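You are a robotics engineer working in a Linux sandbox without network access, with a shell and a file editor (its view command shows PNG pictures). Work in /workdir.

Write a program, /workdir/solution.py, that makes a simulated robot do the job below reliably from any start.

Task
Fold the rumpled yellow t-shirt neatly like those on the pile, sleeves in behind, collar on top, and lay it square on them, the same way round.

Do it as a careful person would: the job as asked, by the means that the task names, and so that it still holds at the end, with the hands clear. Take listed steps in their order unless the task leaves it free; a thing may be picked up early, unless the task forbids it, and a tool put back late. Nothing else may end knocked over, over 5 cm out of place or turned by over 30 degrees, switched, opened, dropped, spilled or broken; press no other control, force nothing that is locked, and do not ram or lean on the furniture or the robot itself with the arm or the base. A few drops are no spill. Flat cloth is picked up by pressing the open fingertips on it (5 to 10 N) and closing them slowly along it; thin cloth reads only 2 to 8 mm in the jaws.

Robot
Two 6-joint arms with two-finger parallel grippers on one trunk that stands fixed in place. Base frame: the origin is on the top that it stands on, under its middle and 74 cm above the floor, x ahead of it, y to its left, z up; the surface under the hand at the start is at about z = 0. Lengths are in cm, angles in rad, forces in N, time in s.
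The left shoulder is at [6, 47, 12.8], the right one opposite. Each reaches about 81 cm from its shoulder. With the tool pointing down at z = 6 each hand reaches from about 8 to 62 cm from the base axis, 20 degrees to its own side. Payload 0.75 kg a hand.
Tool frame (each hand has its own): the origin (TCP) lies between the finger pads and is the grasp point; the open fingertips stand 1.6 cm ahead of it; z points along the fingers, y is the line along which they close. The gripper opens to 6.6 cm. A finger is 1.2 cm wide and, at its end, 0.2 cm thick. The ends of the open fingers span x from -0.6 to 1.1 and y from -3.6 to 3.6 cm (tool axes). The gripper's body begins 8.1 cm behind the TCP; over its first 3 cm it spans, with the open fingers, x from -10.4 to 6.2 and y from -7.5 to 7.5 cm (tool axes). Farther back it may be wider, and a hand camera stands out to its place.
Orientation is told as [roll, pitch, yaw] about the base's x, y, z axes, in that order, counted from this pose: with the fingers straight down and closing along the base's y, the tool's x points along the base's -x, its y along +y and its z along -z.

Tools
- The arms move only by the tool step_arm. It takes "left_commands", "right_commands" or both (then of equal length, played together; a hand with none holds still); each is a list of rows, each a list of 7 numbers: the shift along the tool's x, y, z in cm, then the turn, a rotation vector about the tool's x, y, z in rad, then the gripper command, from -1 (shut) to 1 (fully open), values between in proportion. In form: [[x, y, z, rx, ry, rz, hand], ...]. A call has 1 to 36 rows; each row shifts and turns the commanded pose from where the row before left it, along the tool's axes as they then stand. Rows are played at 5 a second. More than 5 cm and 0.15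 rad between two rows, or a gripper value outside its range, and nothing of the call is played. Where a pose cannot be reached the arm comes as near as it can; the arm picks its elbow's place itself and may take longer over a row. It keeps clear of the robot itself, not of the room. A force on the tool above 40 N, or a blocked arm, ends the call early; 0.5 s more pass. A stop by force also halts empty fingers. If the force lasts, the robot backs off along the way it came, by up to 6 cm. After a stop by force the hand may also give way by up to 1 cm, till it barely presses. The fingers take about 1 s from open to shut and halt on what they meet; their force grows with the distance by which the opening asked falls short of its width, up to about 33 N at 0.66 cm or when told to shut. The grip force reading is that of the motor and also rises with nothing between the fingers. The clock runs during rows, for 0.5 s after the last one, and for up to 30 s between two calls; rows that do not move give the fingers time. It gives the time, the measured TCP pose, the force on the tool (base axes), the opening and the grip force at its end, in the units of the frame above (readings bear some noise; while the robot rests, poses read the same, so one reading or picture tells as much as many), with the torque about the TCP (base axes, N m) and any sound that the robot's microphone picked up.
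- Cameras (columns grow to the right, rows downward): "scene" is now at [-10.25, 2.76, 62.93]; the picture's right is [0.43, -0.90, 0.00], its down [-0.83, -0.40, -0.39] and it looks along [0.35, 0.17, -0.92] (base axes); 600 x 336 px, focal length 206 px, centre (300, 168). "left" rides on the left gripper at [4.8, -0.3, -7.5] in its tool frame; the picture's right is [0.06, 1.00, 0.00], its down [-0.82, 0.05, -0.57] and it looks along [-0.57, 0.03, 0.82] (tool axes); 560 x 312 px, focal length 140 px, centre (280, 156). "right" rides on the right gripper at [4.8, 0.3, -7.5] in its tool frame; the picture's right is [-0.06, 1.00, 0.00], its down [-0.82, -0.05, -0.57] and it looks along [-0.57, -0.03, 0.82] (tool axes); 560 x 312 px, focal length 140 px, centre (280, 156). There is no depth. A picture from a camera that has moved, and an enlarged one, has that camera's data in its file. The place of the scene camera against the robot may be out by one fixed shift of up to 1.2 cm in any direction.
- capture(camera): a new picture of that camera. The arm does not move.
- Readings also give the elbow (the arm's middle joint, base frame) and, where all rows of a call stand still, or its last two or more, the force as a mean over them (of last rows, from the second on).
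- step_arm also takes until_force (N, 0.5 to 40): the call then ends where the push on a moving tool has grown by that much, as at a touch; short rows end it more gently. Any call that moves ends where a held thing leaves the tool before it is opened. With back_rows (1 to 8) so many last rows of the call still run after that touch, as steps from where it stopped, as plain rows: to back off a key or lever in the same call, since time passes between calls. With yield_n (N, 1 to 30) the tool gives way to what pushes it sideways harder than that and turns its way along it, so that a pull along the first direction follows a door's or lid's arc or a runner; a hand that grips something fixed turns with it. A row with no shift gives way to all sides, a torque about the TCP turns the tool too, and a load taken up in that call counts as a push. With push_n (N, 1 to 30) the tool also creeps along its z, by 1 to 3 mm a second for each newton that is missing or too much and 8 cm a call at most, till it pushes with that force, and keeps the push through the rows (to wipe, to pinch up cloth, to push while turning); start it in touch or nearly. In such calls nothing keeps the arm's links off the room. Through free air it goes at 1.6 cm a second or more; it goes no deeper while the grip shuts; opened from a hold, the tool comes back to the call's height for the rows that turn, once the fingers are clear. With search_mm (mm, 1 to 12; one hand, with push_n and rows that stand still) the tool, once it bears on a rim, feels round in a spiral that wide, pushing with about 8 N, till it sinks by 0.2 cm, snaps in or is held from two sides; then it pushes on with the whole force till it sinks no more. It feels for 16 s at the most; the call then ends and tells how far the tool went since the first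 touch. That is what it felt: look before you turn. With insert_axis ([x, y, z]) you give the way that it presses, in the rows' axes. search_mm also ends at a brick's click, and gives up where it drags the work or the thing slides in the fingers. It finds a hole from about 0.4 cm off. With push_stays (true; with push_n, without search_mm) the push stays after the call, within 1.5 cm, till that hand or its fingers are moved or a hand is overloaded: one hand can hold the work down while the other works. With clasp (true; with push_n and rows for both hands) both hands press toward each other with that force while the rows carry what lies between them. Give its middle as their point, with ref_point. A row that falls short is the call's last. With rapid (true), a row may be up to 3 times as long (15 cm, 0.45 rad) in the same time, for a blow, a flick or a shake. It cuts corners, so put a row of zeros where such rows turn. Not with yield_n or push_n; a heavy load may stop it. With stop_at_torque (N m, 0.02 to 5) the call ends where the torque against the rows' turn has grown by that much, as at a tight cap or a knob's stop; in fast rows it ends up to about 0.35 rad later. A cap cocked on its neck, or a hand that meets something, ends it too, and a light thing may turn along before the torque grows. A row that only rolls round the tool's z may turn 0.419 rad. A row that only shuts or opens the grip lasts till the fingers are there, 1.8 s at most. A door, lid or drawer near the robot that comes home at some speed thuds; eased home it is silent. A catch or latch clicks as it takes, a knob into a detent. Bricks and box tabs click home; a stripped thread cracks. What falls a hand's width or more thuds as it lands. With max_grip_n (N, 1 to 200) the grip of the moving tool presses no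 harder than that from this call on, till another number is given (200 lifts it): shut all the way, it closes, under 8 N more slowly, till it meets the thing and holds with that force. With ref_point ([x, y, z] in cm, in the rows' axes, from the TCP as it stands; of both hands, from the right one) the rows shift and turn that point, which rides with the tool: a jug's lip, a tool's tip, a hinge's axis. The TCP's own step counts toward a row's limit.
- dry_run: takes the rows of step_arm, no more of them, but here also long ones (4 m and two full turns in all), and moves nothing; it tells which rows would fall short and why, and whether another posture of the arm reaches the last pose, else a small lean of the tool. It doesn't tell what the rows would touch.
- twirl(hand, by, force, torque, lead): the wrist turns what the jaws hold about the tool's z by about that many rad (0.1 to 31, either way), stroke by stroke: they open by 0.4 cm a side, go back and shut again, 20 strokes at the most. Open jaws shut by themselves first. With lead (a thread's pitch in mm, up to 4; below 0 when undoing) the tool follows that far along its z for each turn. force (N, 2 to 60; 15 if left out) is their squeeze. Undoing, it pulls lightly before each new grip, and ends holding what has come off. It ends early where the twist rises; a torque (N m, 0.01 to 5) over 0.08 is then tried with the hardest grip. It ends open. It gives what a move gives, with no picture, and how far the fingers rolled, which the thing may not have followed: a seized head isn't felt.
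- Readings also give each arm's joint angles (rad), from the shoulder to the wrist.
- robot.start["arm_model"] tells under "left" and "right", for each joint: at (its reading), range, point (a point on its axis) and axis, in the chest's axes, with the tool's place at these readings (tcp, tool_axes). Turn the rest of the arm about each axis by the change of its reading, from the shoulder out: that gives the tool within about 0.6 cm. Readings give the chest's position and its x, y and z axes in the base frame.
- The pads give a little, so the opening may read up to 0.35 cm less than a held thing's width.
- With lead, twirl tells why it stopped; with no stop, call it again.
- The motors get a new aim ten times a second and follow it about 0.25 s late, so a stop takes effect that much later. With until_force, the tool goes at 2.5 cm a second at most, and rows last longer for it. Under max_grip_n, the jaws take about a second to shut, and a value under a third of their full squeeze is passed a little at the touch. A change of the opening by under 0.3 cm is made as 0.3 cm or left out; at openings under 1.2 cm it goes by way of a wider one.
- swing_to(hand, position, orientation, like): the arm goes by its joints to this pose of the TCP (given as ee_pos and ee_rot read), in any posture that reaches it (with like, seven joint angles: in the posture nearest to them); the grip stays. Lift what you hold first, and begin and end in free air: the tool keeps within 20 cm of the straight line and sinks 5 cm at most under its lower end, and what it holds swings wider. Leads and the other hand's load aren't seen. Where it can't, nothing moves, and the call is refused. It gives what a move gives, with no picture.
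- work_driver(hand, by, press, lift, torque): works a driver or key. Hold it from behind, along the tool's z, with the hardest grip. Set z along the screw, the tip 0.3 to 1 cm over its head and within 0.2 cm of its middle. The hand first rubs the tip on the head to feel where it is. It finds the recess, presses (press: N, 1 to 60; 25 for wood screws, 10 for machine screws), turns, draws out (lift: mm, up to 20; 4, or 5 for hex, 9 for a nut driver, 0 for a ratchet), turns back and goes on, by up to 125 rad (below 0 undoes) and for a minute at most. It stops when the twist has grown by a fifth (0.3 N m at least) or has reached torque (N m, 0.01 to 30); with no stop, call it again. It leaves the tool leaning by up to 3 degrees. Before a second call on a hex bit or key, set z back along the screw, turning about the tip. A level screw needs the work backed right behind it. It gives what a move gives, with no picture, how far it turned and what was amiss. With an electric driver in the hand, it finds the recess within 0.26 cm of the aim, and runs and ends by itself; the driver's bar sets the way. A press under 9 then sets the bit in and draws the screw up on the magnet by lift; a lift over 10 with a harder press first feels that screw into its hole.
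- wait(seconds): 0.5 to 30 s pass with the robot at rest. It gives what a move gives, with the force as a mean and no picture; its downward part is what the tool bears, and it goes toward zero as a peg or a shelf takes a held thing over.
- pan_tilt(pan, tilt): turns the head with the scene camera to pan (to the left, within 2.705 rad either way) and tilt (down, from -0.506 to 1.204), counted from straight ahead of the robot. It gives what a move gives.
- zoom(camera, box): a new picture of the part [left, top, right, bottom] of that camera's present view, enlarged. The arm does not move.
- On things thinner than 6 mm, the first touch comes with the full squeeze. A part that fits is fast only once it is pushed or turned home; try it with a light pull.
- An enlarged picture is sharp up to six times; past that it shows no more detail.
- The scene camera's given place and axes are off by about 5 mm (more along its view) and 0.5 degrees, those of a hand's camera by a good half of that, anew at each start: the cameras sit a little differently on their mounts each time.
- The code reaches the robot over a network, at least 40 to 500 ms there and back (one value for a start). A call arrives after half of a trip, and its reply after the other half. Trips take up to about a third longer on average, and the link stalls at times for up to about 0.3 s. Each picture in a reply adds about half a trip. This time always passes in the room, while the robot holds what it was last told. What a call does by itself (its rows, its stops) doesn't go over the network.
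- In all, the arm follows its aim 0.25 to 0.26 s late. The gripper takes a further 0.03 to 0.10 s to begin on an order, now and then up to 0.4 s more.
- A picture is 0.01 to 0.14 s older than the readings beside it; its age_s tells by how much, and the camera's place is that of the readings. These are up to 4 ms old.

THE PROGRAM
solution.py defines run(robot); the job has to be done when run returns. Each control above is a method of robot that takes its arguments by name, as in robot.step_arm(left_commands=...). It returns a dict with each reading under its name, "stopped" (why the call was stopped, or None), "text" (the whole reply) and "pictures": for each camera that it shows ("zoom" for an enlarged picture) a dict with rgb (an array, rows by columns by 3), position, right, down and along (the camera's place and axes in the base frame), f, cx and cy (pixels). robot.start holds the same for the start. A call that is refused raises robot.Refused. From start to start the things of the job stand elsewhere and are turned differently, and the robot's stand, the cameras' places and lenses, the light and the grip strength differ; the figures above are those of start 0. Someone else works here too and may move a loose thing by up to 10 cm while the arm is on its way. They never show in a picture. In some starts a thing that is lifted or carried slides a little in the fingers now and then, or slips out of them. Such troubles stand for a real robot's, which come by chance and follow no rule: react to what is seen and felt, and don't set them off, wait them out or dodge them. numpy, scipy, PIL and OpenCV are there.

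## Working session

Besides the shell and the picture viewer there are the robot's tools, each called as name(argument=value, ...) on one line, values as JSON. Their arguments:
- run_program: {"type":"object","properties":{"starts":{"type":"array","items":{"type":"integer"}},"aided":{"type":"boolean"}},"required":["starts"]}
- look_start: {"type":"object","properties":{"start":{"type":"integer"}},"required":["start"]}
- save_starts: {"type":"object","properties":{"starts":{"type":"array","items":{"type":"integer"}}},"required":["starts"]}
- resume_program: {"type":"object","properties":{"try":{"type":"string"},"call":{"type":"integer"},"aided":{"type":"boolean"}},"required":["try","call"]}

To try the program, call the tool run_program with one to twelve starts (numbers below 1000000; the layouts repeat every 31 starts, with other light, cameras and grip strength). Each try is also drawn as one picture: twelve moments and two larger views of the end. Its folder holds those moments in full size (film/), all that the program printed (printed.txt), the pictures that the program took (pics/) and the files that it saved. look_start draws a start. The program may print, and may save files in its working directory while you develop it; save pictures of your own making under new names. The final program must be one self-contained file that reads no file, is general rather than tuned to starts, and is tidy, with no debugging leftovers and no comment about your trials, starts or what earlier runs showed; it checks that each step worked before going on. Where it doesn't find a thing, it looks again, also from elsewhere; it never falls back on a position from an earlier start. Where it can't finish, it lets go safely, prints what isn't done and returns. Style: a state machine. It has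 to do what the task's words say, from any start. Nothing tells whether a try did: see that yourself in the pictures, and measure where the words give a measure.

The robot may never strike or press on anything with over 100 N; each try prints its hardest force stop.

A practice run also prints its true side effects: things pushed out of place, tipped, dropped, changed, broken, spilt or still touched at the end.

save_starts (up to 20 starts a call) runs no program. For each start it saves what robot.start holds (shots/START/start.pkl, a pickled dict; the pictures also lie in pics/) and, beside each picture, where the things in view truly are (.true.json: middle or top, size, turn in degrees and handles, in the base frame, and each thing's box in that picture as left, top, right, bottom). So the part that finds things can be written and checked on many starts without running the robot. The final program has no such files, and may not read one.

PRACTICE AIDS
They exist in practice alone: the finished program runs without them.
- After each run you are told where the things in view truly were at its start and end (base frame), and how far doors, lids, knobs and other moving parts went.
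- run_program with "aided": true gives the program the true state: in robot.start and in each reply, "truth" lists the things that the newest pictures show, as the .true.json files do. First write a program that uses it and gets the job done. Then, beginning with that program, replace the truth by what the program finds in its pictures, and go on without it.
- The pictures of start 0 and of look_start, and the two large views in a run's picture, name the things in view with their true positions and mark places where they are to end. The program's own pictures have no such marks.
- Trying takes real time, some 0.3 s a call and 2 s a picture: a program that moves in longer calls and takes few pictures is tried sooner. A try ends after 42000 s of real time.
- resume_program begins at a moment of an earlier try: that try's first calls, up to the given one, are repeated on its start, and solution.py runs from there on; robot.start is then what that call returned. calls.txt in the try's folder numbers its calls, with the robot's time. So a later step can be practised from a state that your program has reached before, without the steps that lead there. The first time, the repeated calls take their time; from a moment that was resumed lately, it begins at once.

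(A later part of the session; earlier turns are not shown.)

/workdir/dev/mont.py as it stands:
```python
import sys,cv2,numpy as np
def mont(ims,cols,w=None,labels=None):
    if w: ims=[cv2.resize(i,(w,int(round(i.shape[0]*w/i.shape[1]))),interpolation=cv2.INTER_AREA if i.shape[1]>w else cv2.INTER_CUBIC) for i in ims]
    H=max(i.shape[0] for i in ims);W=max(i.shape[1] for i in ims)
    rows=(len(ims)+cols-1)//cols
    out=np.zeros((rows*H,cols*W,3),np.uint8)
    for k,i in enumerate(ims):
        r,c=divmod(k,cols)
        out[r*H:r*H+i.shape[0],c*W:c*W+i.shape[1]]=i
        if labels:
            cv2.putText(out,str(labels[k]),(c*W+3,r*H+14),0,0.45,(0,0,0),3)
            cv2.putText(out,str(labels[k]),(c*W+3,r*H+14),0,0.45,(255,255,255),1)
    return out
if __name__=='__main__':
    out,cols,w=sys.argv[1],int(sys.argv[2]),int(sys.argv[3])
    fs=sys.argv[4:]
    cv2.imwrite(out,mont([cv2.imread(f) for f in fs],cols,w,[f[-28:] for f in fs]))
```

```bash
cd /workdir; cat dev/layer.py; cat dev/sheet.py; grep -v "^ *$" runs/033_start162/log.txt | cut -c1-170 | awk '{print}' | sed -n '1,200p' | grep -n -E "shake|->" | cut -c1-150 | head -40
```

```text
# ================================================================ development layer
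import json, os, re, sys, time, traceback
np.set_printoptions(precision=1, suppress=True, linewidth=220)


class Spy:
    def __init__(S, r): S.r = r; S.start = r.start; S.Refused = r.Refused; S.n = 0; S.t = r.start.get('time', 0); S.last = None; S.truth = None; S.times = open('times.txt', 'w')
    def __getattr__(S, k):
        f = getattr(S.r, k)
        def g(**a):
            t = time.time(); o = f(**a); S.n += 1; dt = time.time() - t
            S.times.write('%d %s %d %.1f %.0f\n' % (S.n, k, len(a.get('left_commands') or a.get('right_commands') or ()), o.get('time', S.t) - S.t, dt)); S.times.flush()
            if dt > 330: print('   SLOW', S.n, k, '%.1f s sim %.0f s real' % (o.get('time', S.t) - S.t, dt), flush=True)
            S.t = o.get('time', S.t)
            if k in ('capture', 'zoom') and o.get('truth'):
                S.truth = [t for t in o['truth'] if t.get('name') == 'yellow t-shirt']
                with open('truth.txt', 'a') as fh: fh.write('%d %s\n' % (S.n, json.dumps([t for t in o['truth'] if 't-shirt' in t.get('name', '')])))
            if k in ('step_arm', 'swing_to'):
                S.last = o; extra = [l for l in o.get('text', '').split('\n') if not re.match(r'(time|left_|right_|chest|head|left joints|right joints)', l)]
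                extra = [l for l in extra if 'so far' not in l]
                if extra: print('   TEXT', S.n, ' / '.join(extra)[:330], flush=True)
            return o
        return g


class Canvas:
    def __init__(S, view, frame, half=32, ppc=7, z=0.4):
        S.f = frame; S.half = half; S.ppc = ppc; t = (np.arange(2 * half * ppc) + .5) / ppc - half
        S.im = view.sample(view.rgb, at_height(S.f.world(np.stack(np.meshgrid(t, -t), -1)), z))[..., ::-1].copy()
    def px(S, p): l = S.f.local(p); return np.round(np.stack([l[..., 0] + S.half, S.half - l[..., 1]], -1) * S.ppc - .5).astype(np.int32)
    def dot(S, p, col, r=3):
        for q in np.atleast_2d(S.px(np.array(p))): cv2.circle(S.im, tuple(map(int, q)), r, col, -1)


class DevHands(Hands):
    def logged(S, f, poses, thick, *args):
        a = S.arms; j = S.job; S.L = {s: [] for s in poses}; flush = a.flush; t = j.robot.t
        def logged():
            flush()
            for s, (p, _) in poses.items():
                shut = a.opening[s] == 0
                S.L[s].append('z%.1f F%.0f' % (a.place(s)[2], a.reading[s + '_ft_force'][2]) + (' e%s W%.2f' % ((a.place(s) - p)[:2], a.width(s)) if shut else ''))
        a.flush = logged
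        try: return f(poses, *args)
        finally:
            a.flush = flush
            for s, (p, A) in poses.items():
                print('     press %s r=%.0f tilt=%.0f' % (s[0], np.linalg.norm((p - SHOULDER[s])[:2]), np.degrees(np.linalg.norm(lean_of(A)))), '>'.join(S.L[s]), '%.0fs' % (j.robot.t - t), flush=True)
                j.dots.append((a.place(s), (0, 0, 255)))
    def pinch(S, poses, opening, both=()): S.logged(super().pinch, poses, False, opening, both)
    def scoop(S, side, point, axes): return S.logged(lambda poses: Hands.scoop(S, side, point, axes), {side: (point, axes)}, True)
    def carry(S, leg, speed, rest=0):
        a = S.arms; j = S.job; late = j.last_move is State.LAY_ON_PILE and len(leg) == 2
        if j.V.get('verbose'):
            c = [max(float(pose_costs(s, *leg[s][k], j.eyes.pile, leg[OTHER[s]][k][0] if len(leg) == 2 else None)) for s in leg) for k in range(len(next(iter(leg.values()))))]
            if max(c) > 6: print('     costs', np.round(c))
        super().carry(leg, speed, rest)
        if j.V.get('verbose') == 1: print('     carry', j.clock(), ' | '.join('%s %s lag%s w%.2f q%s' % (s[0], a.place(s), a.lag(s), a.width(s), np.array(a.reading[s + '_joint angles'])[[0, 1, 3, 4, 5, 6]]) for s in leg))
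        if j.last_move is State.FOLD_SIDES and len(leg['left']) == 1 and not j.puppet and a.place('left')[2] > 5:
            q = (a.place('left') + a.place('right')) / 2; j.snap('fan', at_height(q, 5), 26); j.truth(j.laid_in, q)
        if late and not j.puppet:
            q = (a.place('left') + a.place('right')) / 2; j.snap('held', at_height(q, q[2] / 2 + 2), max(22, q[2] * .7))
            j.truth(j.laid_in if j.last_move is State.FOLD_IN_HALF else Frame(q[:2], heading(a.place('left') - a.place('right')) + QUARTER * j.survey.edge_of['left']), q)
    def lay(S, leg, speed, *more, **k):
        super().lay(leg, speed, *more, **k); a = S.arms; j = S.job
        print('     laid', j.clock(), ' | '.join('%s err%s w%.2f' % (s[0], a.place(s) - leg[s][-1][0], a.width(s)) for s in leg), flush=True); j.dots = [(a.place(s), (255, 0, 0)) for s in leg]


class Dev(Job):
    def __init__(S, robot, V, puppet=None):
        super().__init__(Spy(robot)); S.V = V; S.hands = DevHands(S.arms); S.hands.job = S; S.t0 = time.time(); S.k = 0; S.dots = []; S.puppet = puppet
        for k, v in V.items():
            for o in (S, S.hands):
                if hasattr(o, k): setattr(o, k, v)
            if k in globals(): globals()[k] = np.array(v) if isinstance(v, list) else v
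        find = S.eyes.find_pile
        def logged(*a):
            p = S.eyes.pile; e = find(*a); d = S.eyes.pile.shift_from(p) if p else 0
            if a or d > .5 or e > .3: print('   find_pile err %.2f shift %.1f' % (e, d))
            return e
        S.eyes.find_pile = logged
        for st in State: setattr(S, st.value, S.wrap(st, getattr(S, st.value)))
    def truth(S, F, hands=None):
        L = lambda p: '(%.1f %.1f %.1f)' % (*F.local(p), p[2])
        for t in S.robot.truth or []: print('       truth', '' if hands is None else 'hands' + L(hands), 'neck', L(t['neck']) if 'neck' in t else '', 'own', ' '.join(map(L, t.get('own_corners', []))), 'top', t.get('top_z'), 'open', t.get('lies_open'), '' if hands is not None else 'corners ' + ' '.join(map(L, t.get('corners', []))), flush=True)
    def clock(S): return '[%d] %.0fs/%.0f' % (S.robot.n, S.robot.t, time.time() - S.t0)
    def wrap(S, st, f):
        def g():
            if st is not State.ASSESS: print(S.clock(), st.name, flush=True)
            try: r = f()
            except (Setback, S.robot.Refused):
                a = S.arms; print('   SETBACK', S.clock(), ' | '.join('%s %s w%.2f q%s' % (s[0], a.place(s), a.width(s), np.array(a.reading[s + '_joint angles'])[[0, 1, 3, 4, 5, 6]]) for s in SIDES), flush=True)
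                if not S.puppet: S.snap('setback')
                raise
            if S.puppet: S.puppet.after(st, S)
            return r
        return g
    def save(S, tag, im): S.k += 1; cv2.imwrite(f'd{S.k:02d}_{tag}.png', im)
    def snap(S, tag, pt=None, m=20, hands=()):
        e = S.eyes
        if pt is None: S.save(tag, S.robot.capture(camera='scene')['pictures']['scene']['rgb'][:, 130:470, ::-1].copy())
        else: S.save(tag, e.enlarge(np.array([pt + m * UP * .7, pt - m * UP * .7]), m * .6)['rgb'][:, 132:468, ::-1].copy())
        for s in hands: S.save(tag + '_' + s, S.robot.capture(camera=s)['pictures'][s]['rgb'][:, 100:460, ::-1].copy())
    def calibrate(S):
        if S.puppet: S.eyes.turn_head(); S.hands.go(Hands.REST, dict.fromkeys(SIDES, 0.0)); S.eyes.calibrated = True; return State.ASSESS
        r = super().calibrate(); print('   cal', [round(float(x), 4) for x in S.eyes.correction]); return r
    def _cheapest(S, options, kind=Plan):
        t = time.process_time()
        try: best = super()._cheapest(options, kind)
        except OutOfReach:
            print('   no plan', [(round(float(o[0]), 1), round(kind(S.eyes.pile, *o[1]).cost, 1)) for o in options]); raise
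        S.plan = p = best[0]
        def tell(s, k):
            (q, R), (o, _) = ([p.starts[x], *(l[x][-1] for l in p.legs)][k] for x in (s, OTHER[s] if len(p.starts) == 2 else s))
            if kind is Plan or len(p.starts) == 1: return round(math.degrees(yaw_of(R))), round(math.degrees(np.linalg.norm(lean_of(R))))
            e = S.survey.edge_of[s]; sw, seat = p.seats[s]; B = turn(-heading(o - q) * UP) @ R @ seat.T; a = Rotation.from_matrix(B).as_euler('XZY', degrees=True)
            return '%.0f/%.0f/%.0f' % (-a[2] + 32, -e * a[0], -e * a[1]) if k else 'sw%.0f/%.0f' % (math.degrees(wrapped(heading(seat[:, 1]), math.pi)), math.degrees(math.asin(abs(seat[2, 0]) / .848)))
        print('   plan', [round(float(o[0]), 1) for o in options], round(p.cost, 1), *(['droop %.2f' % p.droop] if kind is EdgePlan else []), [(x.world((0, -21)).round().tolist(), round(math.degrees(x.angle))) if isinstance(x, Frame) else x for x in best[1:]],
              {s[0]: [tell(s, k) for k in range(len(p.legs) + 1)] for s in p.starts}, '%.1fs' % (time.process_time() - t), flush=True)
        if S.puppet: S.puppet.planned(S, best)
        return best
    def _judge_packet(S):
        r = super()._judge_packet(); t = S.trunk
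        if S.V.get('reject') and S.packets == 1: print('   forced reset, was', r); return None
        if t is not None and t.length < 30: print('   packet', r, 'stay %.1f' % S.survey.packet(t.frame, S._inside_creases(GRIP_FROM_FOLD - t.length, 0), np.zeros((1, 2)))[0], {s: (round(float(c), 1), d) for s, (c, d) in S._shifts().items()})
        return r
    def _draw_trail(S, c, cuff):
        r = super()._draw_trail(c, cuff)
        if S.puppet: S.puppet.trail(*r, cuff)
        return r
    def _far_end(S, trail):
        p = super()._far_end(trail); print('   far end', [round(float(np.linalg.norm(S.arms.place(s) - p.point) + 4), 1) for s in SIDES if S.arms.holds_cloth(s)], S.clock()); S.truth(trail); return p
    def _straight_sides(S):
        r = super()._straight_sides(); s = S.sight
        for w in (1, -1):
            t = s.trunk(S.collar, w); e = t.sides[w]
            print('     side %d: %s len %.1f side(r %.2f s %.2f%s) hem(r %.2f s %.2f%s) print %.1f wr %.0f shoulder %.1f' % (w, '%.2f' % r[w][0] if w in r else 'no', t.length, e.roughness, e.slope, '' if e.seen else ' unseen', t.hem.roughness, t.hem.slope, '' if t.hem.seen else ' unseen', t.frame.local(s.print_middle)[0], s.wrinkles(t), s.silhouette.distance(t.frame.world((w * 10.5, -4)))))
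        return r
    def assess(S):
        S.trunk = None; first = S.survey is None; r = super().assess(); s = S.sight; t = S.trunk
        if first: print('   pile', S.eyes.pile.frame.origin, '%.0f' % math.degrees(S.eyes.pile.frame.angle), 'strips', {f'{k[0]}{k[1][0]}': (round(c, 1), F.world((0, -21)).round().tolist(), round(math.degrees(F.angle))) for k, (c, F) in S.survey.strips.items()})
        o = '%s look area %.0f print %.0f' % (S.clock(), s.silhouette.area, len(s.print) / 36)
        if not t: o += ' collar %.2f %s hems %s' % (likely_collars(s.silhouette)[0][0], 'none' if S.collar is None else 'up' if S.face_up else 'down', [round(h[0], 1) for h in likely_hems(s.silhouette)[:2]])
        if t: o += ' | len %.1f top %.1f hem(r %.2f s %.2f) ' % (t.length, t.top, t.hem.roughness, t.hem.slope) + ' '.join('side%d(%.1f..%.1f r %.2f b %.1f%s)' % (w, t.reach(w, -5), t.reach(w, 3 - t.length), e.roughness, e.bulge, '' if e.seen else ' unseen') for w, e in t.sides.items()) + ' print %s wr %.0f' % (t.frame.local(s.print_middle), s.wrinkles(t))
        print(o, flush=True)
        if t or S.collar: S.truth(t.frame if t else S.collar)
        if t:
            C = Canvas(s.view, t.frame.moved((0, -21)), 26, 9, .8) if t.length > 28 else Canvas(s.view, t.frame.moved((0, -11)), 18, 13, 1.3)
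            for u in (-9, 9): C.dot(t.frame.world([(u, v) for v in range(-44, 3, 3)]), (255, 255, 255), 1)
            C.dot(t.frame.origin, (0, 255, 0), 2)
        else:
            C = Canvas(s.view, Frame(s.silhouette.centre, S.collar.angle if S.collar else 0))
            if S.collar: C.dot(S.collar.world([(0, 0), (0, -3), (12.5, -2.8), (-12.5, -2.8)]), (0, 255, 0), 2)
        for p, c in S.dots[-4:]: C.dot(p[:2], c)
        S.dots = []; S.save('look_' + r.value, C.im); S.dump(); return r
    def dump(S):
        F = S.laid_in; d = dict(correction=S.eyes.correction.tolist(), last_move=S.last_move and S.last_move.name, laid_in=F and [*F.origin.tolist(), F.angle], lays=S.lays, shakes=S.shakes)
        with open('states.txt', 'a') as fh: fh.write('%d %r\n' % (S.robot.n, d))
    def load(S, d):
        S.eyes.correction = np.array(d['correction']); S.eyes.calibrated = True; S.last_move = d['last_move'] and State[d['last_move']]; S.lays = d.get('lays', 0); S.shakes = d.get('shakes', 0)
        S.laid_in = d['laid_in'] and Frame(d['laid_in'][:2], d['laid_in'][2])
        for s in SIDES: S.arms.swing(s, *S.arms.aim[s])
        if 'pile' in d: S.eyes.pile = Pile(Frame(d['pile'][:2], d['pile'][2]))
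        return State[d.get('state', 'ASSESS')]
    def check_pile(S):
        if S.puppet: S.hands.park(); return State.DONE
        S.sight = None; r = super().check_pile()
        if S.V.get('takeoff') and S.packets == 1 and r is State.DONE: print('   forced take-off'); r = State.TAKE_OFF_PILE
        pass; e = S.eyes; Pf = e.pile.frame
        if S.sight is not None:
            C = Canvas(S.sight.view, Pf, 20, 11, 8.4); C.dot(resampled(e.pile.corners()[:4, :2], 1.5), (0, 0, 255), 1); S.save('end', C.im)
            S.truth(Pf); print('   END pile', [round(float(x), 2) for x in (*Pf.origin, Pf.angle)], r, S.sight.print_middle is not None and np.round(S._faults_on_pile(), 2).tolist())
        with open('states.txt', 'a') as fh: fh.write('%d %r\n' % (S.robot.n, dict(correction=e.correction.tolist(), last_move='LAY_ON_PILE', laid_in=None, pile=[*Pf.origin.tolist(), Pf.angle], state='CHECK_PILE')))
        return r


def run(robot):
    out = sys.stdout; sys.stdout = open('log.txt', 'w'); no = int((re.findall(r'start(\d+)', os.getcwd()) or [0])[-1]); V = {**BASE, **VAR.get(no, {})}; print(VAR.get(no))
    puppet = Puppet(robot, True, V) if V.get('air') else None; job = Dev(puppet or robot, V, puppet)
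    try: job.run(job.load(V['resume']) if V.get('resume') else State.CALIBRATE)
    except Exception: traceback.print_exc(file=sys.stdout); print('CRASH', job.clock())
    print('FINISHED', job.clock(), 'setbacks', job.setbacks); sys.stdout.flush(); sys.stdout = out
import sys,glob,cv2,numpy as np,re
sys.path.insert(0,'/workdir/dev')
from mont import mont
# sheet.py run starts(comma) regex cols width
run,starts,pat,cols,w=sys.argv[1],sys.argv[2].split(','),sys.argv[3],int(sys.argv[4]),int(sys.argv[5])
ims=[];lab=[]
for s in starts:
    for f in sorted(glob.glob(f'/workdir/runs/{run}_start{s}/d[0-9]*.png')):
        n=f.split('/')[-1][1:-4]
        if re.search(pat,n): im=cv2.imread(f); ims.append(cv2.resize(im,(w,w),interpolation=cv2.INTER_AREA)); lab.append(f'{s}:{n}')
cv2.imwrite('/workdir/view/a.png',mont(ims,cols,None,lab)); print(len(ims))
```

```bash
cd /workdir; for s in 162 177; do echo "== $s"; grep -v -E "carry|^     side|costs" runs/033_start$s/log.txt | cut -c1-200 | awk '/LAY_ON_PILE|forced/{f=1} f' | head -48; done
```

```text
== 162
   forced reset, was State.LAY_ON_PILE
[84] 173s/4599 look area 401 print 60 | len 21.1 top 1.1 hem(r 0.10 s 0.06) side-1(11.2..9.6 r 0.33 b 0.6) side1(9.3..7.7 r 0.26 b 0.6) print [ -0.6 -13.5] wr 0
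       truth  neck (0.1 -0.1 0.2) own (-5.6 -9.9 0.1) (-2.6 -10.3 0.1) (-6.1 -5.3 1.8) (3.6 -6.2 1.5) top 3.6 open 0.28 corners (-9.4 -0.4 1.4) (-8.4 -21.1 1.2) (8.0 -20.0 1.1) (9.3 -1.3 0.4)
[84] 173s/4599 SHAKE_OUT
   plan [3.2, 8.1] 0.6 ['left', ([34.0, 17.0], 38)] {'l': [(-117, 20), (-87, 72), (-57, 12)]} 0.1s
     press l r=48 tilt=20 z4.0 F3>z0.7 F4>z0.6 F11>z0.6 F11 e[0.1 0. ] W0.54>z2.0 F-5 e[-0.4  1.1] W0.22 20s
   far end [38.8] [99] 205s/5372
       truth  neck (-0.2 -3.3 0.2) own (-6.0 -31.6 0.2) (-5.1 -36.3 1.7) (4.3 -16.5 2.0) (-5.1 -21.7 0.1) top 6.9 open 0.3 corners (3.5 0.0 3.9) (-3.6 -0.2 6.3) (-10.3 -32.9 1.1) (-3.5 -36.7 1.0)
   plan [4.0, 8.3] 0.6 ['left', ([34.0, 17.0], 38)] {'l': [(-121, 20), (-91, 72), (-51, 12)]} 0.1s
     press l r=38 tilt=20 z3.2 F3>z0.6 F16>z0.6 F12 e[-0.1 -0. ] W0.47>z2.6 F-5 e[-0.6  0.8] W0.40 12s
   far end [39.3] [113] 235s/6001
       truth  neck (-6.4 -28.0 0.3) own (3.0 -11.1 0.7) (1.8 -1.4 6.5) (0.6 -24.6 0.8) (-1.5 -35.8 0.1) top 8.0 open 0.31 corners (3.3 -0.2 4.4) (-2.8 -0.2 6.5) (-10.2 -35.7 1.4) (-0.4 -35.4 0.5)
   plan [4.0, 8.3] 0.6 ['left', ([34.0, 17.0], 38)] {'l': [(-137, 10), (-107, 72), (-57, 12)]} 0.1s
     press l r=35 tilt=10 z3.2 F3>z0.4 F16>z0.4 F9 e[-0.1  0.1] W0.58>z2.4 F-5 e[-0.4  0.9] W0.32 12s
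   far end [38.6] [127] 264s/6545
       truth  neck (-1.3 -14.6 0.2) own (0.3 -27.5 1.4) (-3.5 -33.3 0.2) (1.9 -34.7 0.1) (3.4 0.7 3.1) top 7.3 open 0.34 corners (3.4 0.7 3.1) (-2.1 0.5 4.4) (-11.3 -34.0 2.7) (5.0 -36.5 1.4)
   plan [15.9, 3.8] 0.4 [([36.0, -1.0], 7), Diagonal(held=(24.5, -10.2), way=-1)] {'l': [(-57, 12), (-21, 12), (-21, 12)], 'r': [(40, 15), (66, 12), (56, 24)]} 0.3s
     press r r=58 tilt=15 z2.6 F3>z0.5 F12>z0.5 F9 e[-0.   0.1] W0.43>z1.0 F-3 e[-0.4 -1.1] W0.29 13s
[140] 294s/7147 look area 1019 print 33 collar 0.43 none hems [0.3, 3.5]
[140] 294s/7148 LAY_BY_HEM
   plan [38.7, 2.7] 1.3 [([33.0, 8.0], -7)] {'r': [(97, 10), (73, 84), (72, 12)], 'l': [(-73, 10), (-88, 72), (-88, 12)]} 0.2s
     press r r=42 tilt=10 z3.3 F2>z0.2 F12>z0.2 F9 e[ 0.3 -0.2] W0.40>z1.9 F-5 e[-0.7 -0.8] W0.36 12s
     press l r=46 tilt=10 z3.4 F2>z0.4 F12>z0.4 F9 e[-0.2 -0.2] W0.72>z2.0 F-5 e[-0.7  0.9] W0.32 12s
[155] 329s/7657 look area 1354 print 56 collar 0.15 up hems [1.3, 33.0]
       truth  neck (0.7 -0.9 0.2) own (-12.2 -41.1 0.2) (17.1 -40.7 1.4) (16.8 -11.2 0.1) (-13.3 -9.8 0.1) top 2.5 open 0.88 corners (-17.6 -7.2 0.7) (-13.0 -41.5 0.5) (17.2 -41.2 0.4) (18.1 -4.8 0.8)
[155] 329s/7657 LAY_BY_SHOULDERS
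   plan [86.8, 3.8] 1.0 [([35.0, 4.0], -30)] {'r': [(58, 15), (35, 60), (35, 12)], 'l': [(-63, 10), (-77, 36), (-77, 36)]} 0.3s
     press r r=59 tilt=15 z3.0 F2>z0.2 F13>z0.3 F8 e[-0.4  0.3] W0.29>z0.9 F-6 e[-1.  -0.6] W0.25 11s
     press l r=51 tilt=10 z3.3 F2>z0.3 F10>z0.3 F11 e[-0.3 -0.6] W0.43>z1.6 F-4 e[-1.1  0.1] W0.40 11s
[170] 363s/8240 look area 1432 print 56 collar 0.14 up hems [0.5, 9.7]
       truth  neck (0.3 -0.6 0.2) own (-13.5 -42.7 1.4) (16.8 -42.2 1.5) (18.0 -10.2 0.1) (-15.3 -11.4 0.1) top 2.6 open 0.92 corners (-17.4 -7.2 1.4) (-13.3 -43.0 0.6) (17.3 -42.5 0.5) (19.1 -6.2 0.4
[170] 363s/8240 GIVE_UP
Not done: the shirt does not lie neatly folded on the pile.
FINISHED [177] 376s/8264 setbacks 0
== 177
   packet State.LAY_ON_PILE stay 0.2 {'left': (1.8, array([-3. ,  1.2])), 'right': (1.9, array([3. , 1.8]))}
[92] 174s/4704 look area 363 print 63 | len 20.6 top 1.8 hem(r 0.13 s 0.07) side-1(10.3..9.5 r 0.14 b 0.2) side1(8.2..7.4 r 0.08 b 0.2) print [ -0.1 -12.1] wr 0
       truth  neck (-0.6 0.1 0.2) own (-2.9 -9.5 0.2) (-5.0 -12.9 0.1) (-7.0 -6.5 3.2) (0.6 -7.9 0.7) top 4.6 open 0.25 corners (7.7 -1.7 1.4) (-5.5 1.7 1.3) (-9.6 -20.0 0.9) (6.2 -20.6 2.5)
[92] 174s/4704 LAY_ON_PILE
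   plan [0.0, 6.0, 10.0, 20.0] 19.8 droop 0.65 [17.038408608120797] {'l': ['sw0/0', '41/-30/-6', '86/-30/6', '41/-0/-6'], 'r': ['sw12/0', '50/-30/-6', '41/-30/-6', '32/-15/-12']} 1.3s
     press l r=39 tilt=32 z4.9 F3>z3.5 F3>z1.2 F3>z0.9 F12>z0.9 F12>z0.7 F5>z0.5 F5 e[-0.3  0.2] W0.84 22s
     press r r=49 tilt=32 z4.8 F4>z3.2 F3>z1.0 F3>z0.8 F16>z0.8 F11>z0.6 F6>z0.0 F4 e[ 0.2 -0.9] W0.42 16s
   packet State.LAY_ON_PILE stay 0.4 {'left': (1.8, array([-3. ,  1.2])), 'right': (1.9, array([3. , 1.8]))}
[116] 219s/6123 look area 351 print 59 | len 20.7 top 1.8 hem(r 0.23 s 0.02) side-1(10.1..8.7 r 0.29 b 0.8) side1(8.4..7.1 r 0.24 b 0.3) print [ -0.1 -12.2] wr 0
       truth  neck (-0.4 0.1 0.2) own (-2.6 -9.3 0.2) (-4.2 -12.8 0.1) (-6.8 -6.4 3.3) (0.9 -7.6 0.8) top 4.5 open 0.24 corners (7.8 -1.5 1.4) (-5.2 1.8 1.1) (-9.6 -19.0 2.6) (6.5 -19.9 2.1)
[116] 219s/6123 LAY_ON_PILE
   plan [0.0, 6.0, 10.0, 20.0] 20.4 droop 0.65 [17.023827476905645] {'l': ['sw0/0', '41/-30/-6', '86/-30/6', '41/0/-6'], 'r': ['sw0/0', '50/-30/-6', '41/-30/-6', '32/-15/-12']} 1.0s
     press l r=40 tilt=32 z4.9 F3>z3.3 F3>z1.2 F4>z0.9 F9>z0.9 F14>z0.6 F4>z0.5 F6 e[-0.1  0.5] W0.70 16s
     press r r=50 tilt=32 z4.9 F3>z3.4 F4>z0.9 F3>z0.9 F18>z0.9 F16>z0.7 F4>z0.2 F5 e[ 0.2 -0.5] W0.53 16s
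   packet None stay 0.2 {'left': (1.8, array([-3. ,  0.6])), 'right': (1.8, array([3. , 1.2]))}
[137] 258s/7173 look area 348 print 57 | len 20.6 top 1.7 hem(r 0.19 s -0.00) side-1(10.0..8.3 r 0.35 b 1.1) side1(8.8..7.0 r 0.25 b 0.4) print [  0.  -12.2] wr 1
       truth  neck (-0.4 0.1 0.2) own (-2.3 -9.3 0.2) (-3.7 -13.0 0.1) (-6.7 -6.4 3.3) (1.1 -7.5 0.8) top 4.5 open 0.24 corners (8.0 -1.4 1.5) (-5.1 1.7 1.2) (-9.3 -18.7 2.4) (6.8 -19.8 1.4)
[137] 258s/7173 SHAKE_OUT
   plan [3.9, 11.3] 0.3 ['left', ([34.0, 17.0], 38)] {'l': [(-66, 20), (-66, 72), (-56, 12)]} 0.1s
     press l r=48 tilt=20 z3.9 F3>z0.6 F4>z0.2 F9>z0.2 F10 e[0.  0.1] W0.29>z1.7 F-5 e[-0.6  1.2] W0.26 15s
   far end [38.7] [150] 285s/7608
       truth  neck (1.9 -3.5 0.8) own (-7.3 -32.5 0.2) (1.9 -36.4 1.0) (3.5 -11.7 0.2) (-4.4 -15.6 0.1) top 7.6 open 0.29 corners (3.6 -0.7 5.9) (-4.5 -0.4 1.0) (-11.9 -33.6 0.9) (1.9 -36.4 1.0)
   plan [5.3, 8.9] 0.5 ['left', ([34.0, 17.0], 38)] {'l': [(-116, 20), (-86, 72), (-56, 12)]} 0.1s
     press l r=41 tilt=20 z3.0 F3>z0.2 F8>z0.1 F9 e[-0.2 -0.4] W0.59>z1.8 F-6 e[-0.7  0.6] W0.53 10s
   far end [39.2] [163] 312s/8195
       truth  neck (-7.8 -30.8 1.5) own (3.3 -15.8 4.0) (2.7 1.5 6.4) (3.7 -18.7 0.7) (-0.5 -37.1 0.8) top 7.8 open 0.32 corners (2.7 1.5 6.4) (-4.0 0.1 5.9) (-12.9 -30.4 1.7) (-0.5 -37.1 0.8)
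   plan [5.3, 8.9] 0.7 ['left', ([34.0, 17.0], 38)] {'l': [(-138, 10), (-108, 72), (-58, 12)]} 0.1s
     press l r=41 tilt=10 z3.1 F3>z-0.1 F5>z-0.1 F12>z-0.1 F12 e[ 0.1 -0.1] W0.44>z1.6 F-5 e[-0.5  1. ] W0.42 10s
   far end [41.1] [177] 339s/8853
       truth  neck (1.3 -19.8 1.9) own (-5.9 -30.1 3.6) (-10.8 -37.9 1.0) (4.2 -36.3 0.4) (2.4 0.0 7.0) top 8.3 open 0.33 corners (2.4 0.0 7.0) (-2.1 0.8 5.6) (-10.8 -37.9 1.0) (5.3 -35.4 0.9)
   plan [16.9, 5.1] 0.8 [([32.0, 13.0], -22), Diagonal(held=(24.5, -10.2), way=-1)] {'l': [(-58, 12), (-12, 12), (-12, 12)], 'r': [(39, 40), (85, 36), (85, 12)]} 0.3s
     press r r=64 tilt=40 z2.4 F4>z1.5 F13>z1.5 F12 e[-0.2  0.4] W0.00>z1.5 F-4 e[-0.1 -1. ] W0.00>z4.7 F-3>z1.8 F2>z1.5 F12>z1.5 F10 e[-0.2  0.8] W0.35>z1.5 F-3 e[-0.1 -0.3] W0.33 24s
[197] 377s/9729 look area 1018 print 0 collar 0.26 down hems [14.3, 14.5]
       truth  neck (-0.2 0.0 0.2) own (-4.3 -23.9 0.2) (-10.7 -39.6 1.1) (-23.1 -13.0 0.7) (23.1 -7.4 0.2) top 4.8 open 0.63 corners (23.5 -8.6 1.0) (5.5 0.6 0.2) (-23.5 -14.1 0.6) (-9.7 -39.7 1.1)
[197] 377s/9729 GIVE_UP
Not done: the shirt does not lie neatly folded on the pile.
FINISHED [204] 389s/9748 setbacks 0
```

```bash
cd /workdir; for f in runs/033_start*/log.txt; do s=$(echo $f | sed 's/.*start\([0-9]*\).*/\1/'); echo "== $s"; grep -A1 -E "far end|SHAKE_OUT|TAKE_OFF" $f | grep -E "far end|truth|SHAKE_OUT|TAKE_OFF" | cut -c1-135 | sed 's/  */ /g'; done
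```

```text
== 155
[12] 11s/40 SHAKE_OUT
 far end [46.0] [23] 33s/724
 truth neck (0.0 -24.1 2.7) own (-2.1 -18.0 0.2) (2.9 -41.6 0.2) (0.6 -43.6 1.4) (-3.4 0.1 3.0) top 7.3 open 0.35 corners (-3.4 
== 156
[12] 10s/36 SHAKE_OUT
 far end [38.3] [23] 29s/799
 truth neck (-5.6 -19.0 3.7) own (-11.0 -19.9 0.4) (-3.2 -23.9 0.2) (6.3 -34.9 0.1) (-0.8 -0.7 6.3) top 8.4 open 0.31 corners (9
 far end [43.4] [36] 50s/1346
 truth neck (2.5 -6.8 0.9) own (-2.5 -40.6 0.2) (7.2 -29.6 3.7) (-2.3 -0.4 5.0) (1.3 -27.7 0.1) top 8.2 open 0.32 corners (5.8 -
== 160
[12] 11s/43 SHAKE_OUT
 far end [42.7] [23] 33s/767
 truth neck (-3.0 -13.4 0.2) own (2.9 -23.2 3.1) (-8.2 -39.4 0.4) (-6.4 -32.9 0.1) (-0.7 1.5 4.6) top 8.3 open 0.3 corners (2.4 
[84] 147s/3854 SHAKE_OUT
 far end [46.9] [97] 170s/4456
 truth neck (-3.7 -3.5 0.8) own (-4.2 -42.0 0.5) (5.2 -29.3 0.9) (-1.2 -12.3 1.5) (-8.6 -19.9 0.1) top 7.1 open 0.36 corners (-0
== 162
[12] 15s/53 SHAKE_OUT
 far end [45.2] [23] 39s/882
 truth neck (-7.1 -14.5 0.1) own (-1.4 -24.1 0.2) (-4.4 -42.4 0.6) (-7.6 -37.2 0.4) (0.4 2.2 4.9) top 8.5 open 0.41 corners (1.3
[84] 173s/4599 SHAKE_OUT
 far end [38.8] [99] 205s/5372
 truth neck (-0.2 -3.3 0.2) own (-6.0 -31.6 0.2) (-5.1 -36.3 1.7) (4.3 -16.5 2.0) (-5.1 -21.7 0.1) top 6.9 open 0.3 corners (3.5
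 far end [39.3] [113] 235s/6001
 truth neck (-6.4 -28.0 0.3) own (3.0 -11.1 0.7) (1.8 -1.4 6.5) (0.6 -24.6 0.8) (-1.5 -35.8 0.1) top 8.0 open 0.31 corners (3.3 
 far end [38.6] [127] 264s/6545
 truth neck (-1.3 -14.6 0.2) own (0.3 -27.5 1.4) (-3.5 -33.3 0.2) (1.9 -34.7 0.1) (3.4 0.7 3.1) top 7.3 open 0.34 corners (3.4 0
== 165
[12] 15s/50 SHAKE_OUT
 far end [38.2] [23] 38s/953
 truth neck (8.4 -16.9 0.2) own (-1.0 -24.6 3.9) (-6.0 -28.0 0.2) (1.9 -33.4 0.1) (-0.4 -0.6 5.2) top 8.0 open 0.34 corners (1.8
 far end [43.5] [36] 65s/1672
 truth neck (4.2 -12.2 5.3) own (-1.5 -39.7 0.2) (-2.1 -29.0 3.2) (-0.4 0.4 5.5) (3.9 -27.3 0.1) top 9.2 open 0.31 corners (5.5 
[50] 95s/2810 SHAKE_OUT
 far end [40.9] [62] 122s/3650
 truth neck (6.6 -17.1 0.9) own (-6.9 -28.0 0.2) (-5.7 -24.8 0.1) (-0.6 -0.2 5.4) (-1.6 -31.3 0.1) top 8.4 open 0.31 corners (4.
[76] 153s/4647 SHAKE_OUT
 far end [44.7] [88] 177s/5301
 truth neck (5.6 -17.2 0.2) own (-4.1 -42.0 1.1) (-1.7 -20.0 0.2) (0.3 0.6 5.5) (0.7 -40.8 1.0) top 8.0 open 0.41 corners (2.9 -
== 167
[12] 10s/38 SHAKE_OUT
 far end [42.4] [23] 31s/739
 truth neck (-6.0 -12.2 0.2) own (3.4 -22.4 2.0) (-8.4 -39.2 0.4) (-6.0 -34.6 0.1) (-0.7 1.3 4.7) top 8.5 open 0.31 corners (2.3
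 END pile [29.66, -25.59, -0.19] State.TAKE_OFF_PILE [0.58, 0.15, 0.44, 0.18, 0.18, 1.97]
[134] 209s/6327 TAKE_OFF_PILE
 far end [41.2] [147] 231s/6896
 truth neck (1.8 -3.6 0.9) own (2.7 -38.1 0.2) (6.2 -35.3 1.6) (-4.1 -10.4 0.7) (-2.1 -16.8 0.1) top 7.3 open 0.29 corners (-0.1
== 168
[12] 12s/44 SHAKE_OUT
 far end [42.9] [23] 35s/786
 truth neck (-8.8 -13.5 0.1) own (1.9 -20.2 0.2) (-4.3 -40.1 0.3) (-6.3 -34.8 0.1) (1.3 1.1 4.1) top 8.2 open 0.38 corners (3.0 
== 171
[12] 10s/37 SHAKE_OUT
 far end [45.9] [23] 30s/775
 truth neck (-6.5 -13.8 0.2) own (1.0 -23.0 0.1) (-4.4 -43.1 0.7) (-7.3 -36.7 0.1) (-1.4 0.1 5.2) top 8.0 open 0.37 corners (1.8
 END pile [28.55, -31.87, -0.33] State.TAKE_OFF_PILE [0.92, 0.15, 0.02, 0.43, -0.13, 1.93]
[127] 200s/6350 TAKE_OFF_PILE
 far end [43.4] [139] 221s/6820
 truth neck (3.0 -1.8 2.0) own (-5.7 -39.5 0.2) (3.7 -38.3 0.7) (6.5 -7.5 1.0) (-0.6 -21.8 0.1) top 6.7 open 0.34 corners (-0.5 
== 172
[12] 11s/41 SHAKE_OUT
 far end [41.9] [23] 32s/721
 truth neck (-7.6 -14.5 0.2) own (3.1 -24.6 1.6) (-4.6 -39.0 0.2) (-6.4 -36.1 0.1) (0.1 1.7 4.8) top 8.7 open 0.32 corners (2.1 
 END pile [28.42, -29.22, -0.5] State.TAKE_OFF_PILE [0.88, 0.44, 1.1, 0.04, 0.78, 1.54]
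[135] 222s/6713 TAKE_OFF_PILE
 far end [42.6] [150] 245s/7168
 truth neck (-3.0 -7.3 0.3) own (-0.5 -37.8 0.2) (8.0 -35.4 0.5) (-0.0 -14.1 0.6) (-6.1 -21.9 0.2) top 6.2 open 0.32 corners (-2
== 175
[12] 15s/52 SHAKE_OUT
 far end [42.8] [23] 39s/975
 truth neck (-9.4 -12.9 0.2) own (-0.3 -20.5 0.2) (-5.5 -40.2 0.4) (-6.6 -35.1 0.1) (1.9 1.1 4.5) top 8.3 open 0.39 corners (1.9
== 176
[12] 10s/39 SHAKE_OUT
 far end [42.6] [23] 30s/721
 truth neck (-7.8 -17.5 0.2) own (3.1 -27.2 0.2) (-2.6 -40.5 0.8) (-6.1 -39.5 0.2) (0.5 1.6 4.1) top 7.8 open 0.35 corners (1.6 
[107] 178s/4796 SHAKE_OUT
 far end [44.3] [120] 200s/5414
 truth neck (1.2 -4.5 0.2) own (6.1 -40.1 0.2) (7.8 -34.6 0.4) (6.5 -10.6 0.9) (-5.3 -17.7 0.3) top 7.1 open 0.4 corners (4.8 0.
== 177
[12] 13s/45 SHAKE_OUT
 far end [40.6] [23] 36s/795
 truth neck (-4.2 -12.2 0.2) own (1.5 -22.5 0.1) (-6.2 -37.5 0.2) (-7.8 -32.4 0.1) (-0.3 1.6 5.0) top 8.7 open 0.3 corners (2.9 
[137] 258s/7173 SHAKE_OUT
 far end [38.7] [150] 285s/7608
 truth neck (1.9 -3.5 0.8) own (-7.3 -32.5 0.2) (1.9 -36.4 1.0) (3.5 -11.7 0.2) (-4.4 -15.6 0.1) top 7.6 open 0.29 corners (3.6 
 far end [39.2] [163] 312s/8195
 truth neck (-7.8 -30.8 1.5) own (3.3 -15.8 4.0) (2.7 1.5 6.4) (3.7 -18.7 0.7) (-0.5 -37.1 0.8) top 7.8 open 0.32 corners (2.7 1
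 far end [41.1] [177] 339s/8853
 truth neck (1.3 -19.8 1.9) own (-5.9 -30.1 3.6) (-10.8 -37.9 1.0) (4.2 -36.3 0.4) (2.4 0.0 7.0) top 8.3 open 0.33 corners (2.4 
```

```bash
cd /workdir; for s in 168 160 167 171 172 175; do echo "== $s"; awk '/LAY_ON_PILE$/{buf=""} {buf=buf"\n"$0} /END pile/{print buf; exit}' runs/033_start$s/log.txt | grep -v -E "press|costs|^$" | cut -c1-190 | sed 's/  */ /g; s/ q\[[^]]*\]//g; s/own.*top/top/' ; done
```

```text
== 168
[85] 156s/4092 LAY_ON_PILE
 plan [0.0, 6.0, 10.0, 20.0] 15.4 droop 0.47 [16.0] {'l': ['sw0/0', '41/-30/-6', '68/-30/-6', '68/-15/-12'], 'r': ['sw0/0', '41/-15/-6', '41/-15/-0', '32/-0/-6']} 1.8s
 carry [106] 195s/5604 l [19.3 10.7 21.6] lag[-0.1 0. -0.8] w0.68 | r [23.7 1.6 21.7] lag[-0. -0.1 -0.7] w0.61
 truth hands(0.0 0.0 21.6) neck (1.7 5.2 10.0) top 25.7 open 0.16 
 find_pile err 0.23 shift 0.0
 carry [110] 201s/5864 l [ 31.2 -23.6 23.5] lag[ 0.3 0.1 -0.9] w0.67 | r [ 36.5 -31.9 24.4] lag[-0. 0.1 0. ] w0.61
 truth hands(0.0 0.0 23.9) neck (2.9 6.0 12.1) top 27.0 open 0.16 
 carry [112] 203s/5954 l [ 29.6 -24.9 19.1] lag[ 0.6 -0. -0.2] w0.67 | r [ 35.3 -33. 17.2] lag[ 0.4 0.2 -0.1] w0.61
 truth hands(0.0 0.0 18.1) neck (0.4 6.2 6.0) top 21.6 open 0.17 
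 carry [114] 205s/6033 l [ 25.5 -27.2 11.9] lag[ 0.6 0.1 -0.8] w0.67 | r [ 31.2 -35.6 11.4] lag[ 0.5 0.2 -0.2] w0.61
 truth hands(0.0 0.0 11.7) neck (1.4 11.5 4.4) top 14.5 open 0.22 
 carry [116] 207s/6149 l [ 22.2 -29.6 9.8] lag[ 0.9 -0.1 -0.1] w0.66 | r [ 27.5 -38. 7.9] lag[0.5 0.2 0. ] w0.61
 truth hands(0.0 0.0 8.9) neck (1.7 14.7 6.4) top 11.6 open 0.25 
 laid [117] 207s/6163 l err[0.3 0.1 0.7] w0.66 | r err[0. 0. 0.2] w0.61
[119] 211s/6298 CHECK_PILE
 truth neck (1.0 11.3 6.4) top 10.4 open 0.27 corners (9.8 9.2 7.0) (-7.9 11.5 6.2) (-9.2 -8.9 8.0) (7.1 -9.9 7.7)
 END pile [28.27, -32.7, 0.59] State.DONE [0.78, 0.06, 0.21, 0.32, 0.21, 0.39]
== 160
[222] 406s/9147 LAY_ON_PILE
 plan [0.0, 6.0, 10.0, 20.0] 10.1 droop 0.65 [17.95488553338805] {'l': ['sw0/0', '41/-30/-6', '41/-30/-6', '41/0/-6'], 'r': ['sw-12/0', '41/-30/-6', '41/-30/-0', '32/-0/-6']} 1.2s
 carry [244] 446s/9905 l [18.5 12.9 23.6] lag[-0.1 0. -0.8] w0.68 | r [22. 2.7 23.3] lag[-0.3 -0.1 -1. ] w0.64
 truth hands(0.0 0.0 23.5) neck (-1.4 5.9 8.2) top 27.1 open 0.15 
 find_pile err 0.20 shift 0.1
 carry [248] 451s/9995 l [ 27.8 -12.4 25.5] lag[ 0.5 0.2 -0.8] w0.68 | r [ 33.4 -21.4 25.4] lag[ 0.2 0.3 -0.9] w0.64
 truth hands(0.0 0.0 25.5) neck (-1.1 5.2 10.0) top 28.8 open 0.15 
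 carry [250] 453s/10035 l [ 25. -14.2 19.5] lag[ 0.4 -0. -0.1] w0.68 | r [ 30.9 -23.2 18.9] lag[ 0.1 0.2 -0.6] w0.64
 truth hands(0.0 0.0 19.2) neck (-1.7 5.8 3.9) top 22.7 open 0.15 
 carry [252] 454s/10069 l [ 19.8 -17.6 11.9] lag[ 0.5 -0.1 -0.5] w0.68 | r [ 25.7 -26.6 12.4] lag[ 0.1 0.1 -0.2] w0.64 q[ 0.4 0.1 1.9 0.6 1.6 -0. 
 truth hands(0.0 0.0 12.1) neck (-0.8 12.8 2.5) top 15.5 open 0.23 
 carry [254] 456s/10110 l [ 15.5 -20.4 7.6] lag[ 1.2 0.3 -0.6] w0.68 | r [ 20.7 -29.9 7.9] lag[ 0.2 0. -0.1] w0.64 q[ 0.4 -0.3 2.5 0.6 1.1 -0.4
 truth hands(0.0 0.0 7.7) neck (-1.6 17.1 5.9) top 11.0 open 0.28 
 laid [255] 456s/10115 l err[ 0.7 0.4 -0.1] w0.68 | r err[ 0.1 -0.1 0.2] w0.64
[257] 460s/10165 CHECK_PILE
 truth neck (-0.6 11.4 6.2) top 10.1 open 0.29 corners (9.8 9.4 6.0) (-10.9 10.6 6.5) (-9.7 -9.4 7.7) (7.0 -10.1 8.7)
 END pile [22.45, -22.17, 0.58] State.DONE [0.45, 0.27, 0.14, 0.17, 0.22, 0.32]
== 167
[97] 156s/4324 LAY_ON_PILE
 plan [0.0, 6.0, 10.0, 20.0] 20.3 droop 0.47 [16.0] {'l': ['sw12/0', '41/-30/-6', '86/-15/6', '50/0/0'], 'r': ['sw0/0', '41/-30/-6', '41/-30/-6', '32/-0/-6']} 1.8s
 TEXT 115 stopped in row 2 (right hand): the held thing left the tool; the commanded pose is now the measured one
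 carry [118] 192s/5747 l [18. 10.7 21.8] lag[-0.5 -0.2 -0.6] w0.70 | r [22. 2.1 22.1] lag[-0.3 -0.1 -0.3] w0.55
 truth hands(0.0 0.0 22.0) neck (2.2 5.0 9.3) top 26.5 open 0.15 
 find_pile err 0.30 shift 0.0
 carry [122] 197s/5970 l [ 37.1 -22.6 24.1] lag[-0.3 -0.3 -0.2] w0.70 | r [ 35.7 -31.3 24. ] lag[ 0. 0.3 -0.4] w0.55
 truth hands(0.0 0.0 24.1) neck (1.4 5.2 10.9) top 27.5 open 0.14 
 carry [124] 198s/6026 l [ 35.5 -22.2 17.9] lag[-0.3 -0.6 -1.1] w0.70 | r [ 34. -31.3 17.8] lag[ 0.4 0.2 -0.1] w0.55
 truth hands(0.0 0.0 17.8) neck (1.0 6.0 6.4) top 21.2 open 0.15 
 carry [126] 200s/6107 l [ 31.1 -20.8 12. ] lag[-0.3 -0.4 -1.6] w0.70 | r [ 29.1 -30.4 11.5] lag[ 0.2 0.2 -0.2] w0.55
 truth hands(0.0 0.0 11.7) neck (0.8 11.2 6.4) top 14.6 open 0.21 
 carry [128] 202s/6204 l [ 27. -20. 8.2] lag[-0.2 -0.2 -1.3] w0.70 | r [ 25.1 -29.5 7.8] lag[ 0.3 0.2 -0. ] w0.55
 truth hands(0.0 0.0 8.0) neck (1.0 14.5 6.4) top 11.0 open 0.24 
 laid [129] 202s/6212 l err[0.1 0.2 0.3] w0.70 | r err[0.1 0. 0.1] w0.55
[131] 205s/6317 CHECK_PILE
 truth neck (0.8 10.8 6.4) top 10.7 open 0.25 corners (-8.9 10.2 6.9) (-8.4 -8.3 7.8) (8.1 -9.0 7.8) (10.5 9.0 6.3)
 END pile [29.66, -25.59, -0.19] State.TAKE_OFF_PILE [0.58, 0.15, 0.44, 0.18, 0.18, 1.97]
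== 171
[84] 141s/3965 LAY_ON_PILE
 plan [0.0, 6.0, 10.0, 20.0] 65.7 droop 0.34 [14.5] {'l': ['sw0/28', '41/-15/-6', '86/15/12', '59/0/0'], 'r': ['sw0/0', '41/-15/-6', '41/-15/-6', '32/-0/-6']} 2.2s
 carry [104] 176s/5475 l [18.7 11.2 19.5] lag[-0.1 0.2 -1.4] w0.53 | r [20.6 1.9 19.8] lag[-0.4 -0.2 -1.1] w0.69
 truth hands(0.0 0.0 19.6) neck (0.6 6.1 9.2) top 22.2 open 0.17 
 find_pile err 0.29 shift 0.0
 TEXT 109 left hand out of reach, approached as far as the arm can: row 3 (row 3: the arm is stretched; short by 0.3 cm and 0.052 rad)
 TEXT 110 left hand out of reach, approached as far as the arm can: row 1 (row 1: the arm is stretched; short by 1.5 cm and 0.14 rad)
 TEXT 111 left hand out of reach, approached as far as the arm can: row 1 (row 1: the arm is stretched; short by 1.4 cm and 0.14 rad)
 TEXT 112 left hand out of reach, approached as far as the arm can: row 1 (row 1: the arm is stretched; short by 1.4 cm and 0.14 rad)
 carry [113] 186s/5899 l [ 35.4 -27.1 22.5] lag[-0. 0. -0.2] w0.49 | r [ 32.8 -36.6 22.8] lag[-0.1 0.2 0. ] w0.66
 truth hands(0.0 0.0 22.6) neck (1.2 5.3 12.0) top 24.5 open 0.15 
 TEXT 115 left hand out of reach, approached as far as the arm can: row 2 (row 2: the arm is stretched; short by 0.6 cm and 0.035 rad)
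 carry [116] 188s/5994 l [ 34.5 -27. 16.4] lag[ 0.1 0.2 -1.9] w0.49 | r [ 31.8 -36.6 16.6] lag[ 0.1 -0. 0.2] w0.66
 truth hands(0.0 0.0 16.5) neck (0.9 4.7 6.5) top 18.4 open 0.17 
 carry [118] 190s/6091 l [ 31.4 -26.8 13. ] lag[ 0.1 0.1 -1.3] w0.46 | r [ 28.7 -35.5 11. ] lag[ 0.3 -0.3 0.1] w0.66
 truth hands(0.0 0.0 12.0) neck (0.8 8.6 6.5) top 13.9 open 0.19 
 carry [120] 191s/6185 l [ 29.1 -25.5 9. ] lag[ 0.7 0.3 -0.9] w0.46 | r [ 25.9 -34.3 8. ] lag[ 0.7 -0.3 0.4] w0.69
 truth hands(0.0 0.0 8.5) neck (1.6 10.5 6.8) top 10.9 open 0.21 
 laid [121] 191s/6192 l err[0.6 0.2 0.4] w0.46 | r err[ 0.4 -0. 0.3] w0.69
[123] 195s/6337 CHECK_PILE
 truth neck (0.4 8.9 6.7) top 10.9 open 0.22 corners (-9.3 8.7 6.2) (-9.1 -7.5 7.3) (5.8 -10.0 7.4) (7.6 9.7 8.2)
 END pile [28.55, -31.87, -0.33] State.TAKE_OFF_PILE [0.92, 0.15, 0.02, 0.43, -0.13, 1.93]
== 172
[99] 169s/4893 LAY_ON_PILE
 plan [0.0, 6.0, 10.0, 20.0] 33.0 droop 0.34 [14.5] {'l': ['sw12/15', '50/-15/-6', '77/15/18', '59/0/0'], 'r': ['sw12/0', '41/-15/-6', '41/-15/-6', '32/0/-6']} 2.5s
 TEXT 115 stopped in row 7 (right hand): the held thing left the tool; the commanded pose is now the measured one
 carry [118] 204s/6123 l [27.9 13.8 21. ] lag[-0.3 -0. 0.1] w0.71 | r [19.2 5.4 19.7] lag[-0.3 -0. -1.2] w0.71
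 truth hands(0.0 0.0 20.3) neck (-1.1 7.4 11.2) top 24.4 open 0.21 
 find_pile err 1.47 shift 0.0
 carry [123] 210s/6393 l [ 36.3 -25.9 22.7] lag[-0.6 -0.5 -0. ] w0.71 | r [ 31. -35.9 22.6] lag[-0.1 0.1 -0.2] w0.71
 truth hands(0.0 0.0 22.7) neck (-2.0 8.0 13.5) top 25.0 open 0.19 
 carry [125] 211s/6442 l [ 35. -25.1 17.9] lag[-1.2 -0.9 -0.1] w0.71 | r [ 30.1 -35.6 16.9] lag[ 0.2 -0. 0.3] w0.71
 truth hands(0.0 0.0 17.4) neck (-2.2 8.4 8.7) top 19.9 open 0.2 
 carry [127] 213s/6507 l [ 32.7 -23.2 12.3] lag[-1.3 -0.9 0. ] w0.71 | r [ 27. -33.6 11.2] lag[0.2 0.2 0.3] w0.71
 truth hands(0.0 0.0 11.7) neck (-2.5 10.1 6.4) top 14.9 open 0.23 
 carry [129] 214s/6584 l [ 30.7 -21.4 7.2] lag[-0.6 -0.6 -1.2] w0.71 | r [ 24.4 -32.4 7.8] lag[0.4 0.2 0.3] w0.71
 truth hands(0.0 0.0 7.5) neck (-1.5 13.2 6.4) top 11.1 open 0.25 
 laid [130] 214s/6589 l err[ 0.7 0.3 -1.2] w0.71 | r err[0.2 0. 0.1] w0.71
[132] 218s/6704 CHECK_PILE
 truth neck (-2.4 11.3 6.4) top 11.1 open 0.25 corners (-9.8 10.2 8.2) (-10.6 -6.8 6.9) (7.2 -9.2 6.9) (6.3 10.6 7.3)
 END pile [28.42, -29.22, -0.5] State.TAKE_OFF_PILE [0.88, 0.44, 1.1, 0.04, 0.78, 1.54]
== 175
[116] 230s/5781 LAY_ON_PILE
 plan [0.0, 6.0, 10.0, 20.0] 34.4 droop 0.47 [16.0] {'l': ['sw0/15', '41/-30/-6', '86/0/12', '41/0/0'], 'r': ['sw-12/0', '41/-30/-6', '41/-30/-12', '32/-0/-6']} 1.6s
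 carry [135] 268s/7085 l [19.4 9.7 21.5] lag[-0.3 0.1 -0.9] w0.67 | r [22.1 2.9 22.4] lag[-0.3 -0.2 0. ] w0.81
 truth hands(0.0 0.0 22.0) neck (-0.2 6.3 8.7) top 26.1 open 0.14 
 find_pile err 0.28 shift 0.0
 carry [139] 275s/7258 l [ 33.7 -24.4 23.6] lag[ 0.1 -0. -0.7] w0.67 | r [ 30.5 -31. 24.2] lag[-0. -0.1 -0.2] w0.81
 truth hands(0.0 0.0 23.9) neck (-2.5 6.2 11.6) top 27.8 open 0.15 
 carry [141] 277s/7321 l [ 31.5 -23.8 19.4] lag[-0.2 -0.2 -0. ] w0.67 | r [ 29. -30.1 17.6] lag[ 0.2 -0.3 -0. ] w0.81
 truth hands(0.0 0.0 18.5) neck (-3.4 5.9 6.7) top 21.4 open 0.14 
 carry [143] 279s/7445 l [ 28.2 -21.4 10.6] lag[ 0.2 0. -1.9] w0.67 | r [ 24.7 -27.7 11.6] lag[0.2 0.1 0.1] w0.81
 truth hands(0.0 0.0 11.1) neck (-2.6 10.3 6.5) top 14.7 open 0.2 
 carry [145] 282s/7553 l [ 23.9 -19.6 7.7] lag[ 0.3 0.2 -1.9] w0.63 | r [ 20.8 -26.2 7.9] lag[0.2 0.2 0.3] w0.81
 truth hands(0.0 0.0 7.8) neck (-1.7 14.0 7.1) top 10.8 open 0.22 
 laid [146] 282s/7578 l err[0.1 0.2 0. ] w0.63 | r err[0. 0.1 0.2] w0.81
[148] 286s/7728 CHECK_PILE
 truth neck (-1.8 10.1 7.0) top 10.9 open 0.24 corners (-9.8 7.8 7.3) (-6.7 -10.1 7.5) (8.4 -9.1 8.1) (6.0 10.5 6.8)
 END pile [25.92, -24.73, -0.44] State.GIVE_UP [0.73, 0.16, 0.04, 0.09, 0.22, 1.41]
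```

```bash
cd /workdir; python dev/sheet.py 033 168,160,175,172 'held|end' 6 260
```

```text
24
```

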